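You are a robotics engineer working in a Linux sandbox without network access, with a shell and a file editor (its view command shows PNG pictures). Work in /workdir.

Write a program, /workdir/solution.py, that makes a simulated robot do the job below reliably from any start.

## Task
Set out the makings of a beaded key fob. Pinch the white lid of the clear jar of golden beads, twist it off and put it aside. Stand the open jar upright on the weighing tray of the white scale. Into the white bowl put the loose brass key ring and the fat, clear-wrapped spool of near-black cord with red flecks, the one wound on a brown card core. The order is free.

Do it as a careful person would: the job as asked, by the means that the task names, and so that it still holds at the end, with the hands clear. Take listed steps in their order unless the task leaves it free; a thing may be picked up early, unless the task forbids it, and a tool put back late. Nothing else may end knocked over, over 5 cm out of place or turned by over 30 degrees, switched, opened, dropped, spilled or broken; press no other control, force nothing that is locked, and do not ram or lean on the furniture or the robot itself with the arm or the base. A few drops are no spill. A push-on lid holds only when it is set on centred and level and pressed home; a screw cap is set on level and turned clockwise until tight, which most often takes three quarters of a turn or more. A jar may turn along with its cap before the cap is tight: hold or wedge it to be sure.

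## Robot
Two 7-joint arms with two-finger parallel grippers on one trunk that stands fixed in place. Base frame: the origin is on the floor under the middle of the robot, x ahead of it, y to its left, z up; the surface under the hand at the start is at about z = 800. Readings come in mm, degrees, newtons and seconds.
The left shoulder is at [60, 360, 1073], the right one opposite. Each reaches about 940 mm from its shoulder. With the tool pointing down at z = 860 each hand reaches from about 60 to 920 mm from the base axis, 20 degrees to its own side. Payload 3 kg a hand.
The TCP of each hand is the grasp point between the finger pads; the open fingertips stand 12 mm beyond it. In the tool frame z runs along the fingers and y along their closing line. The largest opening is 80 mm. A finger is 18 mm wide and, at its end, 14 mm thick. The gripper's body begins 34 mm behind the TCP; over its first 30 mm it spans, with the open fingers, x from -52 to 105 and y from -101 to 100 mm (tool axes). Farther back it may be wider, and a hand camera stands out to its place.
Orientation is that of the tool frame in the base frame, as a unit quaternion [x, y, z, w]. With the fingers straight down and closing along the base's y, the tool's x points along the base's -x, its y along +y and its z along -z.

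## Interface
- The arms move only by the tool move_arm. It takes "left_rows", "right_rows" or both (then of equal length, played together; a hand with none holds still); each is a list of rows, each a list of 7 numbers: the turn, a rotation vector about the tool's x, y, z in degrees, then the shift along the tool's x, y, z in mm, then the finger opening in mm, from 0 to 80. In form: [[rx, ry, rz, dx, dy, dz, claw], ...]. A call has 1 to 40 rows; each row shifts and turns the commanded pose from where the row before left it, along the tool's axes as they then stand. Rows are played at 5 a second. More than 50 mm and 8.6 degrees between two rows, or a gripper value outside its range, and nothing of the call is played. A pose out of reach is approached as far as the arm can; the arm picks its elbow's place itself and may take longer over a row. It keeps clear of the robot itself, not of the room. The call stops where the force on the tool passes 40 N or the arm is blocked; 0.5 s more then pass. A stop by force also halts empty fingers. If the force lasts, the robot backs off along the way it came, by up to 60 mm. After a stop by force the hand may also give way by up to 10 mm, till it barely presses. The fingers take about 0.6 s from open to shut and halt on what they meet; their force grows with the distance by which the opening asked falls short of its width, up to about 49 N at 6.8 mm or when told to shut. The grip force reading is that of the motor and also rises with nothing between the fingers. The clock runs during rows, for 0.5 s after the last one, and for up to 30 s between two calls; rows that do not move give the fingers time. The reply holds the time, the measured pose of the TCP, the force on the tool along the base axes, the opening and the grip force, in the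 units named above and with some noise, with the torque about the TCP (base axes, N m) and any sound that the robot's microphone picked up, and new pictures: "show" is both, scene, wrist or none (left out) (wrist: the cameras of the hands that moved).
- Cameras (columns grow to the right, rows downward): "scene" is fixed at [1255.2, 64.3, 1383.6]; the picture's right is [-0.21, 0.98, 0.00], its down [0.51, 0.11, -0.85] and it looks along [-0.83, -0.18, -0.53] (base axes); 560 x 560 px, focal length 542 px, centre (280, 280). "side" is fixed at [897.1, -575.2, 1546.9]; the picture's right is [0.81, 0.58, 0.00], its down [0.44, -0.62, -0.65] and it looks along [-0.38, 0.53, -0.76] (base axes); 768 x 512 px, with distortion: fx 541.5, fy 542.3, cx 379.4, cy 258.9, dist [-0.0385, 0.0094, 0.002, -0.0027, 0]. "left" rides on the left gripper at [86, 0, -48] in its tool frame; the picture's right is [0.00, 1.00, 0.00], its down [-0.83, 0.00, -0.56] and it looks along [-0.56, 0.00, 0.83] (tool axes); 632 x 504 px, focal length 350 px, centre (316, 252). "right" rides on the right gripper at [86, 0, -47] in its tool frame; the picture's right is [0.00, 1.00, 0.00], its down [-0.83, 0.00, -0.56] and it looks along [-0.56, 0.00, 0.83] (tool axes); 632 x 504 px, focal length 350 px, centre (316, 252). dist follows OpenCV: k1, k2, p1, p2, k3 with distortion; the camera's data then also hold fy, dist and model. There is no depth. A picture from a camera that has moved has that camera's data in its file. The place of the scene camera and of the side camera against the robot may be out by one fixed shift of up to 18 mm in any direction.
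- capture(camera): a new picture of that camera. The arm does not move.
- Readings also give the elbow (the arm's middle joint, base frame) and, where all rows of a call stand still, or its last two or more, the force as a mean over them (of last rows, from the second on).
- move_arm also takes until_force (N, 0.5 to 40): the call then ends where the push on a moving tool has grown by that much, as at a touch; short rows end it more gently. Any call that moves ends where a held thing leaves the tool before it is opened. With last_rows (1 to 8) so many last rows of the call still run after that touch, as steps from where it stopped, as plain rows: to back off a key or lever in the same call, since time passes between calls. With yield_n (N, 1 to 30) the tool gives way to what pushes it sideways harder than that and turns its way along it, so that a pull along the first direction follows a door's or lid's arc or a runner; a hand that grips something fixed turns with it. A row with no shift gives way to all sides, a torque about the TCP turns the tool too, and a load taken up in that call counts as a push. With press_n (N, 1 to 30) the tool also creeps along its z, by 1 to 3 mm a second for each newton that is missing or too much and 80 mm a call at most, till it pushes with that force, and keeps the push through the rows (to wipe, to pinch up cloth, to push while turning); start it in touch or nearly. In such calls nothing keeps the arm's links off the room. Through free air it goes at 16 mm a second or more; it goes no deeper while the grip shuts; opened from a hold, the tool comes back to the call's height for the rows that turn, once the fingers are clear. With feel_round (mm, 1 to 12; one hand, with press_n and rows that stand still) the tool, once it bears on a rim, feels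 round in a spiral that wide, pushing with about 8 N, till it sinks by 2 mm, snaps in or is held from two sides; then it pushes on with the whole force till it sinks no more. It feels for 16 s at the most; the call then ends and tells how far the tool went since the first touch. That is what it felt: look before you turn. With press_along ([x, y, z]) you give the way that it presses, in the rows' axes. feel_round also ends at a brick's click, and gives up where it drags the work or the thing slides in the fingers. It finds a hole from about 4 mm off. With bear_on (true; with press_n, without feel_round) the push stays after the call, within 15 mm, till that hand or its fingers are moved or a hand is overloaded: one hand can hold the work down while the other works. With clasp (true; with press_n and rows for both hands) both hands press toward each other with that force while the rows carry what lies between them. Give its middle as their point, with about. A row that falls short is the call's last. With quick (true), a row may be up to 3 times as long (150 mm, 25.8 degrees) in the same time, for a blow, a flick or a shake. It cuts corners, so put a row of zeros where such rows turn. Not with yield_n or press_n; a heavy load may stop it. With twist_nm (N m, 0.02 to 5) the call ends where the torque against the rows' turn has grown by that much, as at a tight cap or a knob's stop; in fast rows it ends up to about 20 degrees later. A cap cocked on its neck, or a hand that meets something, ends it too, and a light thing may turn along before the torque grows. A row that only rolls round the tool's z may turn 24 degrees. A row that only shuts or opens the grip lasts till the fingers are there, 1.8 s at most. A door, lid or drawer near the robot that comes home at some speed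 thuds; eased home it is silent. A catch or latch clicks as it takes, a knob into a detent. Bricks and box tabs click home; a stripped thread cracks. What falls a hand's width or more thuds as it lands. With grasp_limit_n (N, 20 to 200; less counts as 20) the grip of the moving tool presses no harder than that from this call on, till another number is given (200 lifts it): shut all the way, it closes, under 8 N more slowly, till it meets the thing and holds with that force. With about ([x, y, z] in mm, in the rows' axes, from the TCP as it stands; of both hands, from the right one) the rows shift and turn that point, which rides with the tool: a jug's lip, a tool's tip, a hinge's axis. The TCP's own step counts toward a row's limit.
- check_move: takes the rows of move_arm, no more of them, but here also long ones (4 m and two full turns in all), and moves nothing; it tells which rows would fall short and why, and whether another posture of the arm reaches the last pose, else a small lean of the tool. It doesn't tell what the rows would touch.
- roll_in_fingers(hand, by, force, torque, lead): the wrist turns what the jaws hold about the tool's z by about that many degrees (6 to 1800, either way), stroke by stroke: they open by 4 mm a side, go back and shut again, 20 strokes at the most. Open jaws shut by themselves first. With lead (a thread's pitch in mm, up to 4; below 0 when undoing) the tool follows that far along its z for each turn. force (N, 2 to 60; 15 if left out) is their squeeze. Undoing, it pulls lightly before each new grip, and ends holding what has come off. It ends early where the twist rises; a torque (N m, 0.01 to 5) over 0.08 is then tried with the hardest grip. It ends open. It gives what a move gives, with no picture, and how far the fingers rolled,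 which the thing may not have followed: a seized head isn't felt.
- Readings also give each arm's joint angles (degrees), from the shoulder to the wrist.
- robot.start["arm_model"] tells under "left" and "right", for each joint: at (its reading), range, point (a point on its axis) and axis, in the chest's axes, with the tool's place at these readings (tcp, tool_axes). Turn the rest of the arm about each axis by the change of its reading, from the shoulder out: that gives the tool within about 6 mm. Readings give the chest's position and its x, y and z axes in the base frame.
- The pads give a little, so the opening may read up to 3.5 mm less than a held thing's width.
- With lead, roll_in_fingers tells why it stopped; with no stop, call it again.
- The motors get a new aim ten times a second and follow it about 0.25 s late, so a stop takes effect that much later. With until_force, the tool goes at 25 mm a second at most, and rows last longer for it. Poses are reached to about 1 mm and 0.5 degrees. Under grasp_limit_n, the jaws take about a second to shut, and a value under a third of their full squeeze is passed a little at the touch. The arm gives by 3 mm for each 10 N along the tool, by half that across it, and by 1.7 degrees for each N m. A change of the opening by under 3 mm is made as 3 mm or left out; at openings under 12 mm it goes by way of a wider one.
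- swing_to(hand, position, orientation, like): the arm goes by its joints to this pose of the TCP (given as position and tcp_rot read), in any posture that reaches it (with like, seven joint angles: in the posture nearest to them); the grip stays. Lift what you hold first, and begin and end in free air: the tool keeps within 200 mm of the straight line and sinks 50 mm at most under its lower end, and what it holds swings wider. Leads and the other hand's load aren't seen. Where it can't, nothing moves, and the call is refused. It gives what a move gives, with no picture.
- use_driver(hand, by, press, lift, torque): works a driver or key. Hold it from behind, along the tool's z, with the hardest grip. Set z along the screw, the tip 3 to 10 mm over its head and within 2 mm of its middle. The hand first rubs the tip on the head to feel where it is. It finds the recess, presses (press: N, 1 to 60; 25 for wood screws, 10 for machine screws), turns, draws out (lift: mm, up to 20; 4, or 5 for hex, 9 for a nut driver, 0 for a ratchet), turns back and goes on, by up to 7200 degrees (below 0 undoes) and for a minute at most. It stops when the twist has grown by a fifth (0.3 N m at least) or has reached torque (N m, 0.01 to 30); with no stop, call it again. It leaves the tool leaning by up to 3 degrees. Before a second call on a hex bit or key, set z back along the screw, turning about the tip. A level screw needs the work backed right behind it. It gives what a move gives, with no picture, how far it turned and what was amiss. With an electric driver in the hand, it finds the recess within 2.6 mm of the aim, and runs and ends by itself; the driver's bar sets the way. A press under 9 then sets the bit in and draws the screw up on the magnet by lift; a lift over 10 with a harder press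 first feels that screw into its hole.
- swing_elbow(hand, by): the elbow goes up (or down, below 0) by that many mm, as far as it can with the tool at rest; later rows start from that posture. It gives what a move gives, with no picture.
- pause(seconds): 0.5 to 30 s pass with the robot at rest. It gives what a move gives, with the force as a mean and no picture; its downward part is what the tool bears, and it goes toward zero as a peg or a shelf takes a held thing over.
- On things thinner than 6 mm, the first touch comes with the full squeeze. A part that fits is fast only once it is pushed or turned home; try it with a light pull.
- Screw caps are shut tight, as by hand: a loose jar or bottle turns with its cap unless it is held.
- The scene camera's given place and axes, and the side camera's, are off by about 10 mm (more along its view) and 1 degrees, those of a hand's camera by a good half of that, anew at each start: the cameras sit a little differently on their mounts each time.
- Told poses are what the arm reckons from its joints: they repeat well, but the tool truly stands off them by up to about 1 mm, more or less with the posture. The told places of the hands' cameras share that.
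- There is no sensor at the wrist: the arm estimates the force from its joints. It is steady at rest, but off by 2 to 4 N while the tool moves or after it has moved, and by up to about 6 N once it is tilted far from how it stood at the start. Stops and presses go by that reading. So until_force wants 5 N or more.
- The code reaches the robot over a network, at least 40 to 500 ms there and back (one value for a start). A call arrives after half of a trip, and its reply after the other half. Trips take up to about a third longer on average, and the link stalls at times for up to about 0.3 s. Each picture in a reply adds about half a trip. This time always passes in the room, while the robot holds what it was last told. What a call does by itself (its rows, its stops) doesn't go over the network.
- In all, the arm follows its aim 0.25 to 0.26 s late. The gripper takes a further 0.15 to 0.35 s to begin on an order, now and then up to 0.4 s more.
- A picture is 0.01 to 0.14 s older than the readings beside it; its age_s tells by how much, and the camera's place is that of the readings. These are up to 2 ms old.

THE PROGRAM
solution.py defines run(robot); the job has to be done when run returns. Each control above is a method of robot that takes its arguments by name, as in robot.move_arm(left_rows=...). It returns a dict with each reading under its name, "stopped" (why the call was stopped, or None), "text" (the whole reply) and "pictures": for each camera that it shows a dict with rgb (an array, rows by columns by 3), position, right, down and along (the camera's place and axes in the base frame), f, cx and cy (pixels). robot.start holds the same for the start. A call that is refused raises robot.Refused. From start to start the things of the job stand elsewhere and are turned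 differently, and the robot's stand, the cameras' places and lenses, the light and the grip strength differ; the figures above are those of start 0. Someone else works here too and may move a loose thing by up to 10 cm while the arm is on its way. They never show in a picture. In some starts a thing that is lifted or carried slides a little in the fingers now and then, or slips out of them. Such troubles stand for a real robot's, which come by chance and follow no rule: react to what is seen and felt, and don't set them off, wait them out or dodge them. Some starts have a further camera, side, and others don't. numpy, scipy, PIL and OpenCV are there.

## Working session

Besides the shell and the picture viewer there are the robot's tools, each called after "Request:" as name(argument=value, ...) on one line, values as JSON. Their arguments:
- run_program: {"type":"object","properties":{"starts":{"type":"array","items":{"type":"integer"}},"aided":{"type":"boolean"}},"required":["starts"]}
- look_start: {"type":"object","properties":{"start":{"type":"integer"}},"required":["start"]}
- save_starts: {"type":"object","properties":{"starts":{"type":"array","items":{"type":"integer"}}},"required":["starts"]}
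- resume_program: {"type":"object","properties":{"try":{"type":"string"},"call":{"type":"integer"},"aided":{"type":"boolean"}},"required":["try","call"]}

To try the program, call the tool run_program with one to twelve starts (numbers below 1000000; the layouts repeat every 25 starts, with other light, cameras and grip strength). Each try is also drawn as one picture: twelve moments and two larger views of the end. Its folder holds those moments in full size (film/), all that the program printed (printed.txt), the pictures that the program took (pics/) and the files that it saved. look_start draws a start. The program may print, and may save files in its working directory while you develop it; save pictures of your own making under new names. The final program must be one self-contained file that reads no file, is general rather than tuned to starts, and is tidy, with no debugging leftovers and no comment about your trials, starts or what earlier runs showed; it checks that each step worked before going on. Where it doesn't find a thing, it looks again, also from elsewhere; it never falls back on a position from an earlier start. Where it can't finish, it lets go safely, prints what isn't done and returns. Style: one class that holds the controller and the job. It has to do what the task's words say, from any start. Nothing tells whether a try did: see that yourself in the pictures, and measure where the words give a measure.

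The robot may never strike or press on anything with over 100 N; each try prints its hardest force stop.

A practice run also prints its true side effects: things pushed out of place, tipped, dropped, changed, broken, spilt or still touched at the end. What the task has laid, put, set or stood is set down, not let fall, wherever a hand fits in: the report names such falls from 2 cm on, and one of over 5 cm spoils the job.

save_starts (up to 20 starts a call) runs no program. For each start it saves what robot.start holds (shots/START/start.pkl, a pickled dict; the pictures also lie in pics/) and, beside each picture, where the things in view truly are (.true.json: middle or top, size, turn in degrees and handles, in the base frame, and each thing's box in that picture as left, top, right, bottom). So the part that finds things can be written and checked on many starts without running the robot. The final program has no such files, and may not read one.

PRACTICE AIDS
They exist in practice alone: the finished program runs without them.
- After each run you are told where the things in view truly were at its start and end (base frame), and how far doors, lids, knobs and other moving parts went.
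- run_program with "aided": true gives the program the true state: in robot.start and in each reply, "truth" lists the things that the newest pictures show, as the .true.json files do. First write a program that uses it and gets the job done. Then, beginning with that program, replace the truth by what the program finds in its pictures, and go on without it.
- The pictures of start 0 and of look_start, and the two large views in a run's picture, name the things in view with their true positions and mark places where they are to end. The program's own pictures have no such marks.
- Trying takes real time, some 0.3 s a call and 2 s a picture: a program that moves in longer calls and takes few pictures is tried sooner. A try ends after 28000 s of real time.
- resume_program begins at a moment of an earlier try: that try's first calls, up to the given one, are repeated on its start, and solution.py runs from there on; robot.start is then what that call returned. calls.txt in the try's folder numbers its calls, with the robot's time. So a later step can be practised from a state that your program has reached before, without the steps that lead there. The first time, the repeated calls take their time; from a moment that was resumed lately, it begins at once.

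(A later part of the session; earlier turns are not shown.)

Request:
run_program(starts=[60,62,73,75,76,77,78,79,80,81,82,83], aided=true)

```text
start 60: the program ran to its end; ended at 375 s after 184 calls; force stops 0; side effects: none; picture: runs/017_start60/film.png
truly, at the start (base frame, mm): bead jar middle [613.0, -125.0, 846.0], turned -131.0 degrees; wrapped red and teal spool middle [761.0, -231.0, 818.0], turned -90.0 degrees; bead bowl top [627.0, 121.0, 807.0], turned -90.0 degrees; brass key ring middle [745.0, 11.0, 802.0], turned 39.0 degrees; bench scale pan top [728.0, 290.0, 818.0], turned -90.0 degrees; bench scale tare button middle [624.0, 235.0, 819.0], slid to -0.0 (shut 0.0, open 2.0); bench scale middle [710.0, 290.0, 809.0], turned -90.0 degrees; bead jar lid middle [613.0, -125.0, 889.0], turned -131.0 degrees; bead bowl middle [627.0, 121.0, 823.0], turned -90.0 degrees; wrapped lilac spool middle [877.0, 192.0, 814.0], turned 174.0 degrees; wrapped coral spool middle [888.0, 236.0, 814.0], turned 72.0 degrees; wrapped ivory spool middle [904.0, 344.0, 814.0], turned 46.0 degrees; empty bobbin middle [885.0, 445.0, 822.0], turned 110.0 degrees; blossom twin pack middle [935.0, 289.0, 814.0], turned -52.0 degrees; empty bobbin middle [875.0, 490.0, 822.0], turned 70.0 degrees; blue cord cone middle [955.0, 400.0, 862.0], turned -90.0 degrees
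truly, at the end (base frame, mm): bead jar middle [737.0, 294.0, 864.0], turned 152.0 degrees; wrapped red and teal spool middle [610.0, 134.0, 834.0], turned -94.0 degrees; bead bowl top [626.0, 120.0, 807.0], turned -90.0 degrees; brass key ring middle [770.0, 94.0, 802.0], turned 48.0 degrees; bench scale pan top [728.0, 290.0, 818.0], turned -90.0 degrees; bead jar lid middle [666.0, -318.0, 807.0], turned -22.0 degrees; bench scale tare button middle [624.0, 235.0, 819.0], slid to -0.0 (shut 0.0, open 2.0); sponge middle [670.0, -700.0, 816.0]; bench scale middle [710.0, 290.0, 809.0], turned -90.0 degrees
truly, parts that move: bench scale tare button slides from 0 (shut) to 2 (open) mm: -0 at the start, -0 to -0 on the way, -0 at the end; mailing box lid turns from 0 (shut) to 115 (open) degrees: -0 at the start, -0 to -0 on the way, -0 at the end
Trouble: the hand met something beside the ring.
Trouble: the hand met something beside the ring.
Trouble: the hand met something beside the ring.
Trouble: the hand met something beside the ring.
Trouble: the hand met something beside the ring.
Trouble: the hand met something beside the ring.
Done: the lid twisted off and put aside
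Done: the open jar on the scale
Not done: the key ring in the bowl
Done: the spool in the bowl

start 62: the program ran to its end; ended at 280 s after 152 calls; force stops 0; side effects: none; picture: runs/017_start62/film.png
truly, at the start (base frame, mm): bead jar middle [570.0, -204.0, 846.0], turned 118.0 degrees; wrapped red and teal spool middle [711.0, -331.0, 818.0], turned -90.0 degrees; bead bowl top [702.0, 3.0, 807.0], turned -158.0 degrees; brass key ring middle [608.0, -126.0, 802.0], turned 144.0 degrees; bench scale pan top [678.0, 190.0, 818.0], turned -90.0 degrees; bead jar lid middle [570.0, -204.0, 889.0], turned 118.0 degrees; bench scale tare button middle [574.0, 135.0, 819.0], slid to -0.0 (shut 0.0, open 2.0); bench scale middle [660.0, 190.0, 809.0], turned -90.0 degrees; bead bowl middle [702.0, 3.0, 823.0], turned -158.0 degrees; wrapped lilac spool middle [827.0, 91.0, 814.0], turned 174.0 degrees; wrapped coral spool middle [838.0, 136.0, 814.0], turned 72.0 degrees; iceland blue cord spool middle [903.0, -52.0, 922.0], turned -90.0 degrees; sea blue cord spool middle [932.0, -53.0, 956.0], turned -90.0 degrees; wrapped ivory spool middle [854.0, 243.0, 814.0], turned 46.0 degrees; prussian blue cord spool middle [903.0, -82.0, 922.0], turned -90.0 degrees; blossom twin pack middle [885.0, 189.0, 814.0], turned -52.0 degrees
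truly, at the end (base frame, mm): bead jar middle [673.0, 191.0, 864.0], turned 13.0 degrees; wrapped red and teal spool middle [688.0, 7.0, 831.0], turned -95.0 degrees; bead bowl top [704.0, 2.0, 807.0], turned -157.0 degrees; brass key ring middle [702.0, 6.0, 809.0], turned 90.0 degrees; bench scale pan top [678.0, 190.0, 818.0], turned -90.0 degrees; order card middle [620.0, 620.0, 800.0], turned -94.0 degrees; bead jar lid middle [618.0, -227.0, 807.0], turned -137.0 degrees
truly, parts that move: bench scale tare button slides from 0 (shut) to 2 (open) mm: -0 at the start, -0 to -0 on the way, -0 at the end; mailing box lid turns from 0 (shut) to 115 (open) degrees: -0 at the start, -0 to -0 on the way, -0 at the end
Trouble: the lid slipped out of the fingers.
Trouble: the bowl is no longer in its place.
Done: the lid twisted off and put aside
Done: the open jar on the scale
Done: the key ring in the bowl
Done: the spool in the bowl

start 73: the program ran to its end; ended at 231 s after 112 calls; force stops 0; side effects: none; picture: runs/017_start73/film.png
truly, at the start (base frame, mm): bead jar middle [578.0, -354.0, 846.0], turned 7.0 degrees; wrapped red and teal spool middle [711.0, -281.0, 818.0], turned -90.0 degrees; bead bowl top [693.0, 77.0, 807.0], turned 0.0 degrees; brass key ring middle [666.0, -30.0, 802.0], turned -164.0 degrees; bench scale pan top [678.0, 240.0, 818.0], turned -90.0 degrees; bead jar lid middle [578.0, -354.0, 889.0], turned 7.0 degrees; bench scale tare button middle [574.0, 185.0, 819.0], slid to -0.0 (shut 0.0, open 2.0); bead bowl middle [693.0, 77.0, 823.0], turned 0.0 degrees; bench scale middle [660.0, 240.0, 809.0], turned -90.0 degrees; wrapped lilac spool middle [827.0, 141.0, 814.0], turned 174.0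 degrees; iceland blue cord spool middle [903.0, -2.0, 922.0], turned -90.0 degrees; wrapped coral spool middle [838.0, 186.0, 814.0], turned 72.0 degrees; sea blue cord spool middle [932.0, -3.0, 956.0], turned -90.0 degrees; prussian blue cord spool middle [903.0, -32.0, 922.0], turned -90.0 degrees; wave blue cord spool middle [932.0, -32.0, 956.0], turned -90.0 degrees; whale-fall blue cord spool middle [903.0, -61.0, 922.0], turned -90.0 degrees
truly, at the end (base frame, mm): bead jar middle [675.0, 240.0, 864.0], turned -76.0 degrees; wrapped red and teal spool middle [683.0, 88.0, 840.0], turned -106.0 degrees; bead bowl top [693.0, 77.0, 807.0], turned -1.0 degrees; brass key ring middle [690.0, 77.0, 809.0], turned 119.0 degrees; bench scale pan top [678.0, 240.0, 818.0], turned -90.0 degrees; order card middle [620.0, 670.0, 800.0], turned -94.0 degrees; bench scale tare button middle [574.0, 185.0, 819.0], slid to -0.0 (shut 0.0, open 2.0); bead jar lid middle [729.0, -394.0, 807.0], turned 116.0 degrees; bench scale middle [660.0, 240.0, 809.0], turned -90.0 degrees
truly, parts that move: bench scale tare button slides from 0 (shut) to 2 (open) mm: -0 at the start, -0 to -0 on the way, -0 at the end; mailing box lid turns from 0 (shut) to 115 (open) degrees: -0 at the start, -0 to -0 on the way, -0 at the end
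Done: the lid twisted off and put aside
Done: the open jar on the scale
Done: the key ring in the bowl
Done: the spool in the bowl

start 75: the program ran to its end; ended at 213 s after 107 calls; force stops 0; side effects: none; picture: runs/017_start75/film.png
truly, at the start (base frame, mm): bead jar middle [607.0, -393.0, 846.0], turned -58.0 degrees; wrapped red and teal spool middle [711.0, -331.0, 818.0], turned -90.0 degrees; bead bowl top [692.0, 10.0, 807.0], turned -104.0 degrees; brass key ring middle [543.0, -74.0, 802.0], turned 144.0 degrees; bench scale pan top [678.0, 190.0, 818.0], turned -90.0 degrees; bead jar lid middle [607.0, -393.0, 889.0], turned -58.0 degrees; bench scale tare button middle [574.0, 135.0, 819.0], slid to -0.0 (shut 0.0, open 2.0); jade blue cord spool middle [903.0, -141.0, 922.0], turned -90.0 degrees; navy twin pack middle [862.0, -260.0, 814.0], turned -93.0 degrees; whale-fall blue cord spool middle [903.0, -111.0, 922.0], turned -90.0 degrees; slate twin pack middle [870.0, -213.0, 814.0], turned -110.0 degrees
truly, at the end (base frame, mm): bead jar middle [678.0, 182.0, 864.0], turned -142.0 degrees; wrapped red and teal spool middle [683.0, 21.0, 839.0], turned -101.0 degrees; bead bowl top [692.0, 10.0, 807.0], turned -104.0 degrees; brass key ring middle [690.0, 11.0, 809.0], turned 144.0 degrees; bench scale pan top [678.0, 190.0, 818.0], turned -90.0 degrees; order card middle [620.0, 620.0, 800.0], turned -94.0 degrees; bead jar lid middle [610.0, -249.0, 807.0], turned 52.0 degrees
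truly, parts that move: bench scale tare button slides from 0 (shut) to 2 (open) mm: -0 at the start, -0 to -0 on the way, -0 at the end; mailing box lid turns from 0 (shut) to 115 (open) degrees: -0 at the start, -0 to -0 on the way, -0 at the end
Done: the lid twisted off and put aside
Done: the open jar on the scale
Done: the key ring in the bowl
Done: the spool in the bowl

start 76: the program ran to its end; ended at 208 s after 110 calls; force stops 0; side effects: none; picture: runs/017_start76/film.png
truly, at the start (base frame, mm): bead jar middle [690.0, -250.0, 846.0], turned -15.0 degrees; wrapped red and teal spool middle [661.0, -331.0, 818.0], turned -90.0 degrees; bead bowl top [576.0, 15.0, 807.0], turned -150.0 degrees; brass key ring middle [513.0, -88.0, 802.0], turned 175.0 degrees; bench scale pan top [628.0, 190.0, 818.0], turned -90.0 degrees; bench scale tare button middle [524.0, 135.0, 819.0], slid to -0.0 (shut 0.0, open 2.0); bead bowl middle [576.0, 15.0, 823.0], turned -150.0 degrees; bench scale middle [610.0, 190.0, 809.0], turned -90.0 degrees; bead jar lid middle [690.0, -250.0, 889.0], turned -15.0 degrees; wrapped lilac spool middle [777.0, 92.0, 814.0], turned 174.0 degrees; wrapped coral spool middle [788.0, 136.0, 814.0], turned 72.0 degrees; iceland blue cord spool middle [853.0, -52.0, 922.0], turned -90.0 degrees; sea blue cord spool middle [882.0, -53.0, 956.0], turned -90.0 degrees; prussian blue cord spool middle [853.0, -82.0, 922.0], turned -90.0 degrees; wrapped ivory spool middle [804.0, 244.0, 814.0], turned 46.0 degrees; wrapped dusky rose spool middle [799.0, -42.0, 815.0], turned -17.0 degrees
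truly, at the end (base frame, mm): bead jar middle [636.0, 186.0, 864.0], turned -104.0 degrees; wrapped red and teal spool middle [565.0, 24.0, 839.0], turned -100.0 degrees; bead bowl top [576.0, 15.0, 807.0], turned -150.0 degrees; brass key ring middle [575.0, 15.0, 809.0], turned 117.0 degrees; bench scale pan top [628.0, 190.0, 818.0], turned -90.0 degrees; order card middle [570.0, 620.0, 800.0], turned -94.0 degrees; bead jar lid middle [565.0, -281.0, 807.0], turned 94.0 degrees
truly, parts that move: bench scale tare button slides from 0 (shut) to 2 (open) mm: -0 at the start, -0 to -0 on the way, -0 at the end; mailing box lid turns from 0 (shut) to 115 (open) degrees: -0 at the start, -0 to -0 on the way, -0 at the end
Done: the lid twisted off and put aside
Done: the open jar on the scale
Done: the key ring in the bowl
Done: the spool in the bowl

start 77: the program ran to its end; ended at 243 s after 112 calls; force stops 0; side effects: none; picture: runs/017_start77/film.png
truly, at the start (base frame, mm): bead jar middle [636.0, -361.0, 846.0], turned 100.0 degrees; wrapped red and teal spool middle [761.0, -331.0, 818.0], turned -90.0 degrees; bead bowl top [655.0, 18.0, 807.0], turned 176.0 degrees; brass key ring middle [643.0, -92.0, 802.0], turned -29.0 degrees; bench scale pan top [728.0, 190.0, 818.0], turned -90.0 degrees; bead jar lid middle [636.0, -361.0, 889.0], turned 100.0 degrees; navy twin pack middle [912.0, -261.0, 814.0], turned -93.0 degrees; bench scale tare button middle [624.0, 135.0, 819.0], slid to -0.0 (shut 0.0, open 2.0); bead bowl middle [655.0, 18.0, 823.0], turned 176.0 degrees; jade blue cord spool middle [953.0, -141.0, 922.0], turned -90.0 degrees; slate twin pack middle [920.0, -214.0, 814.0], turned -110.0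 degrees
truly, at the end (base frame, mm): bead jar middle [729.0, 195.0, 864.0], turned 8.0 degrees; wrapped red and teal spool middle [643.0, 29.0, 840.0], turned -101.0 degrees; bead bowl top [657.0, 18.0, 807.0], turned 175.0 degrees; brass key ring middle [654.0, 19.0, 809.0], turned -113.0 degrees; bench scale pan top [728.0, 190.0, 818.0], turned -90.0 degrees; order card middle [670.0, 620.0, 800.0], turned -94.0 degrees
truly, parts that move: bench scale tare button slides from 0 (shut) to 2 (open) mm: -0 at the start, -0 to -0 on the way, -0 at the end; mailing box lid turns from 0 (shut) to 115 (open) degrees: -0 at the start, -0 to -0 on the way, -0 at the end
Done: the lid twisted off and put aside
Done: the open jar on the scale
Done: the key ring in the bowl
Done: the spool in the bowl

start 78: the program ran to its end; ended at 251 s after 110 calls; force stops 0; side effects: none; picture: runs/017_start78/film.png
truly, at the start (base frame, mm): bead jar middle [616.0, -234.0, 846.0], turned 105.0 degrees; wrapped red and teal spool middle [661.0, -331.0, 818.0], turned -90.0 degrees; bead bowl top [562.0, 0.0, 807.0], turned -68.0 degrees; brass key ring middle [590.0, -111.0, 802.0], turned 96.0 degrees; bench scale pan top [628.0, 190.0, 818.0], turned -90.0 degrees; bench scale tare button middle [524.0, 135.0, 819.0], slid to -0.0 (shut 0.0, open 2.0); bead jar lid middle [616.0, -234.0, 889.0], turned 105.0 degrees; bench scale middle [610.0, 190.0, 809.0], turned -90.0 degrees; bead bowl middle [562.0, 0.0, 823.0], turned -68.0 degrees; wrapped lilac spool middle [777.0, 92.0, 814.0], turned 174.0 degrees; wrapped coral spool middle [788.0, 136.0, 814.0], turned 72.0 degrees; wrapped ivory spool middle [804.0, 244.0, 814.0], turned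 46.0 degrees; empty bobbin middle [785.0, 345.0, 822.0], turned 110.0 degrees; blossom twin pack middle [835.0, 189.0, 814.0], turned -52.0 degrees; navy twin pack middle [812.0, -260.0, 814.0], turned -93.0 degrees; jade blue cord spool middle [853.0, -141.0, 922.0], turned -90.0 degrees
truly, at the end (base frame, mm): bead jar middle [626.0, 175.0, 864.0], turned 6.0 degrees; wrapped red and teal spool middle [547.0, 15.0, 833.0], turned -86.0 degrees; bead bowl top [564.0, 1.0, 807.0], turned -68.0 degrees; brass key ring middle [563.0, 0.0, 809.0], turned -11.0 degrees; bench scale pan top [628.0, 190.0, 818.0], turned -90.0 degrees; order card middle [570.0, 620.0, 800.0], turned -94.0 degrees
truly, parts that move: bench scale tare button slides from 0 (shut) to 2 (open) mm: -0 at the start, -0 to -0 on the way, -0 at the end; mailing box lid turns from 0 (shut) to 115 (open) degrees: -0 at the start, -0 to -0 on the way, -0 at the end
Done: the lid twisted off and put aside
Done: the open jar on the scale
Done: the key ring in the bowl
Done: the spool in the bowl

start 79: the program ran to its end; ended at 236 s after 115 calls; force stops 0; side effects: none; picture: runs/017_start79/film.png
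truly, at the start (base frame, mm): bead jar middle [604.0, -166.0, 846.0], turned 13.0 degrees; wrapped red and teal spool middle [661.0, -331.0, 818.0], turned -90.0 degrees; bead bowl top [631.0, 4.0, 807.0], turned 37.0 degrees; brass key ring middle [610.0, -90.0, 802.0], turned -53.0 degrees; bench scale pan top [628.0, 190.0, 818.0], turned -90.0 degrees; bead jar lid middle [604.0, -166.0, 889.0], turned 13.0 degrees; bench scale tare button middle [524.0, 135.0, 819.0], slid to -0.0 (shut 0.0, open 2.0); bench scale middle [610.0, 190.0, 809.0], turned -90.0 degrees; bead bowl middle [631.0, 4.0, 823.0], turned 37.0 degrees; navy twin pack middle [812.0, -260.0, 814.0], turned -93.0 degrees; jade blue cord spool middle [853.0, -141.0, 922.0], turned -90.0 degrees; wrapped lilac spool middle [777.0, 92.0, 814.0], turned 174.0 degrees; wrapped coral spool middle [788.0, 136.0, 814.0], turned 72.0 degrees; slate twin pack middle [820.0, -213.0, 814.0], turned -110.0 degrees; whale-fall blue cord spool middle [853.0, -111.0, 922.0], turned -90.0 degrees; kraft sample tray middle [870.0, -120.0, 944.0], turned -90.0 degrees
truly, at the end (base frame, mm): bead jar middle [626.0, 194.0, 864.0], turned -69.0 degrees; wrapped red and teal spool middle [623.0, 14.0, 840.0], turned -99.0 degrees; bead bowl top [631.0, 4.0, 807.0], turned 37.0 degrees; brass key ring middle [630.0, 5.0, 809.0], turned -90.0 degrees; bench scale pan top [628.0, 190.0, 818.0], turned -90.0 degrees; order card middle [570.0, 620.0, 800.0], turned -94.0 degrees; bead jar lid middle [557.0, -264.0, 807.0], turned 123.0 degrees
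truly, parts that move: bench scale tare button slides from 0 (shut) to 2 (open) mm: -0 at the start, -0 to -0 on the way, -0 at the end; mailing box lid turns from 0 (shut) to 115 (open) degrees: -0 at the start, -0 to -0 on the way, -0 at the end
Done: the lid twisted off and put aside
Done: the open jar on the scale
Done: the key ring in the bowl
Done: the spool in the bowl

start 80: the program ran to its end; ended at 206 s after 109 calls; force stops 0; side effects: none; picture: runs/017_start80/film.png
truly, at the start (base frame, mm): bead jar middle [715.0, -109.0, 846.0], turned -86.0 degrees; wrapped red and teal spool middle [661.0, -231.0, 818.0], turned -90.0 degrees; bead bowl top [544.0, 76.0, 807.0], turned -9.0 degrees; brass key ring middle [552.0, -17.0, 802.0], turned -113.0 degrees; bench scale pan top [628.0, 290.0, 818.0], turned -90.0 degrees; bead jar lid middle [715.0, -109.0, 889.0], turned -86.0 degrees; bench scale tare button middle [524.0, 235.0, 819.0], slid to -0.0 (shut 0.0, open 2.0); bench scale middle [610.0, 290.0, 809.0], turned -90.0 degrees; bead bowl middle [544.0, 76.0, 823.0], turned -9.0 degrees; jade blue cord spool middle [853.0, -41.0, 922.0], turned -90.0 degrees; navy twin pack middle [812.0, -160.0, 814.0], turned -93.0 degrees; whale-fall blue cord spool middle [853.0, -11.0, 922.0], turned -90.0 degrees; kraft sample tray middle [870.0, -20.0, 944.0], turned -90.0 degrees; moonlight blue cord spool middle [882.0, -12.0, 956.0], turned -90.0 degrees; slate twin pack middle [820.0, -113.0, 814.0], turned -110.0 degrees; prussian blue cord spool middle [853.0, 18.0, 922.0], turned -90.0 degrees
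truly, at the end (base frame, mm): bead jar middle [621.0, 291.0, 864.0], turned 176.0 degrees; wrapped red and teal spool middle [527.0, 90.0, 834.0], turned -88.0 degrees; bead bowl top [545.0, 76.0, 807.0], turned -9.0 degrees; brass key ring middle [544.0, 77.0, 809.0], turned 150.0 degrees; bench scale pan top [628.0, 290.0, 818.0], turned -90.0 degrees; bench scale tare button middle [524.0, 235.0, 819.0], slid to -0.0 (shut 0.0, open 2.0); bench scale middle [610.0, 290.0, 809.0], turned -90.0 degrees; sponge middle [570.0, -700.0, 816.0]
truly, parts that move: bench scale tare button slides from 0 (shut) to 2 (open) mm: -0 at the start, -0 to -0 on the way, -0 at the end; mailing box lid turns from 0 (shut) to 115 (open) degrees: -0 at the start, -0 to -0 on the way, -0 at the end
Done: the lid twisted off and put aside
Done: the open jar on the scale
Done: the key ring in the bowl
Done: the spool in the bowl

start 81: the program ran to its end; ended at 278 s after 125 calls; force stops 0; side effects: none; picture: runs/017_start81/film.png
truly, at the start (base frame, mm): bead jar middle [513.0, -59.0, 846.0], turned -40.0 degrees; wrapped red and teal spool middle [661.0, -281.0, 818.0], turned -90.0 degrees; bead bowl top [605.0, 64.0, 807.0], turned 163.0 degrees; brass key ring middle [633.0, -42.0, 802.0], turned -85.0 degrees; bench scale pan top [628.0, 240.0, 818.0], turned -90.0 degrees; bench scale tare button middle [524.0, 185.0, 819.0], slid to -0.0 (shut 0.0, open 2.0); bead jar lid middle [513.0, -59.0, 889.0], turned -40.0 degrees; jade blue cord spool middle [853.0, -91.0, 922.0], turned -90.0 degrees; kraft sample tray middle [870.0, -70.0, 944.0], turned -90.0 degrees; whale-fall blue cord spool middle [853.0, -61.0, 922.0], turned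 -90.0 degrees; moonlight blue cord spool middle [882.0, -62.0, 956.0], turned -90.0 degrees; bench scale middle [610.0, 240.0, 809.0], turned -90.0 degrees; navy twin pack middle [812.0, -210.0, 814.0], turned -93.0 degrees; bead bowl middle [605.0, 64.0, 823.0], turned 163.0 degrees; slate twin pack middle [820.0, -164.0, 814.0], turned -110.0 degrees; prussian blue cord spool middle [853.0, -32.0, 922.0], turned -90.0 degrees
truly, at the end (base frame, mm): bead jar middle [626.0, 245.0, 864.0], turned -135.0 degrees; wrapped red and teal spool middle [587.0, 78.0, 834.0], turned -85.0 degrees; bead bowl top [605.0, 64.0, 807.0], turned 163.0 degrees; brass key ring middle [606.0, 64.0, 809.0], turned 107.0 degrees; bench scale pan top [628.0, 240.0, 818.0], turned -90.0 degrees; bead jar lid middle [557.0, -350.0, 807.0], turned 71.0 degrees; bench scale middle [610.0, 240.0, 809.0], turned -90.0 degrees; bench scale tare button middle [524.0, 185.0, 819.0], slid to -0.0 (shut 0.0, open 2.0); sponge middle [570.0, -750.0, 816.0]
truly, parts that move: bench scale tare button slides from 0 (shut) to 2 (open) mm: -0 at the start, -0 to -0 on the way, -0 at the end; mailing box lid turns from 0 (shut) to 115 (open) degrees: -0 at the start, -0 to -0 on the way, -0 at the end
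Trouble: the ring slipped out of the fingers.
Done: the lid twisted off and put aside
Done: the open jar on the scale
Done: the key ring in the bowl
Done: the spool in the bowl

start 82: the program ran to its end; ended at 261 s after 139 calls; force stops 0; side effects: none; picture: runs/017_start82/film.png
truly, at the start (base frame, mm): bead jar middle [568.0, -327.0, 846.0], turned 9.0 degrees; wrapped red and teal spool middle [711.0, -281.0, 818.0], turned -90.0 degrees; bead bowl top [690.0, 61.0, 807.0], turned 174.0 degrees; brass key ring middle [671.0, -40.0, 802.0], turned 153.0 degrees; bench scale pan top [678.0, 240.0, 818.0], turned -90.0 degrees; bead jar lid middle [568.0, -327.0, 889.0], turned 9.0 degrees; bench scale tare button middle [574.0, 185.0, 819.0], slid to -0.0 (shut 0.0, open 2.0); bead bowl middle [690.0, 61.0, 823.0], turned 174.0 degrees; bench scale middle [660.0, 240.0, 809.0], turned -90.0 degrees; navy twin pack middle [862.0, -210.0, 814.0], turned -93.0 degrees; jade blue cord spool middle [903.0, -91.0, 922.0], turned -90.0 degrees; slate twin pack middle [870.0, -163.0, 814.0], turned -110.0 degrees; whale-fall blue cord spool middle [903.0, -61.0, 922.0], turned -90.0 degrees
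truly, at the end (base frame, mm): bead jar middle [687.0, 228.0, 864.0], turned -86.0 degrees; wrapped red and teal spool middle [675.0, 64.0, 831.0], turned -92.0 degrees; bead bowl top [691.0, 60.0, 807.0], turned 174.0 degrees; brass key ring middle [692.0, 59.0, 809.0], turned 109.0 degrees; bench scale pan top [678.0, 240.0, 818.0], turned -90.0 degrees; bead jar lid middle [713.0, -416.0, 807.0], turned 120.0 degrees; order card middle [620.0, 670.0, 800.0], turned -94.0 degrees; bench scale tare button middle [574.0, 185.0, 819.0], slid to -0.0 (shut 0.0, open 2.0); bench scale middle [660.0, 240.0, 809.0], turned -90.0 degrees
truly, parts that move: bench scale tare button slides from 0 (shut) to 2 (open) mm: -0 at the start, -0 to -0 on the way, -0 at the end; mailing box lid turns from 0 (shut) to 115 (open) degrees: -0 at the start, -0 to -0 on the way, -0 at the end
Trouble: the lid is not to be seen.
Trouble: the fingers closed to 0 mm, which is not the ring.
Done: the lid twisted off and put aside
Done: the open jar on the scale
Done: the key ring in the bowl
Done: the spool in the bowl

start 83: the program ran to its end; ended at 212 s after 111 calls; force stops 0; side effects: none; picture: runs/017_start83/film.png
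truly, at the start (base frame, mm): bead jar middle [697.0, -98.0, 846.0], turned 143.0 degrees; wrapped red and teal spool middle [711.0, -281.0, 818.0], turned -90.0 degrees; bead bowl top [575.0, 48.0, 807.0], turned -82.0 degrees; brass key ring middle [574.0, -74.0, 802.0], turned -93.0 degrees; bench scale pan top [678.0, 240.0, 818.0], turned -90.0 degrees; bead jar lid middle [697.0, -98.0, 889.0], turned 143.0 degrees; bench scale middle [660.0, 240.0, 809.0], turned -90.0 degrees; bench scale tare button middle [574.0, 185.0, 819.0], slid to -0.0 (shut 0.0, open 2.0); bead bowl middle [575.0, 48.0, 823.0], turned -82.0 degrees; wrapped ivory spool middle [854.0, 293.0, 814.0], turned 46.0 degrees; empty bobbin middle [835.0, 395.0, 822.0], turned 110.0 degrees; wrapped coral spool middle [838.0, 186.0, 814.0], turned 72.0 degrees; jade blue cord spool middle [903.0, -91.0, 922.0], turned -90.0 degrees; wrapped lilac spool middle [827.0, 141.0, 814.0], turned 174.0 degrees; empty bobbin middle [825.0, 440.0, 822.0], turned 70.0 degrees; navy twin pack middle [862.0, -211.0, 814.0], turned -93.0 degrees
truly, at the end (base frame, mm): bead jar middle [677.0, 236.0, 864.0], turned 51.0 degrees; wrapped red and teal spool middle [565.0, 58.0, 840.0], turned -101.0 degrees; bead bowl top [574.0, 48.0, 807.0], turned -82.0 degrees; brass key ring middle [574.0, 48.0, 809.0], turned 176.0 degrees; bench scale pan top [678.0, 240.0, 818.0], turned -90.0 degrees; bead jar lid middle [618.0, -364.0, 807.0], turned -107.0 degrees; order card middle [620.0, 670.0, 800.0], turned -94.0 degrees; bench scale tare button middle [574.0, 185.0, 819.0], slid to -0.0 (shut 0.0, open 2.0); bench scale middle [660.0, 240.0, 809.0], turned -90.0 degrees
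truly, parts that move: bench scale tare button slides from 0 (shut) to 2 (open) mm: -0 at the start, -0 to -0 on the way, -0 at the end; mailing box lid turns from 0 (shut) to 115 (open) degrees: -0 at the start, -0 to -0 on the way, -0 at the end
Done: the lid twisted off and put aside
Done: the open jar on the scale
Done: the key ring in the bowl
Done: the spool in the bowl
```

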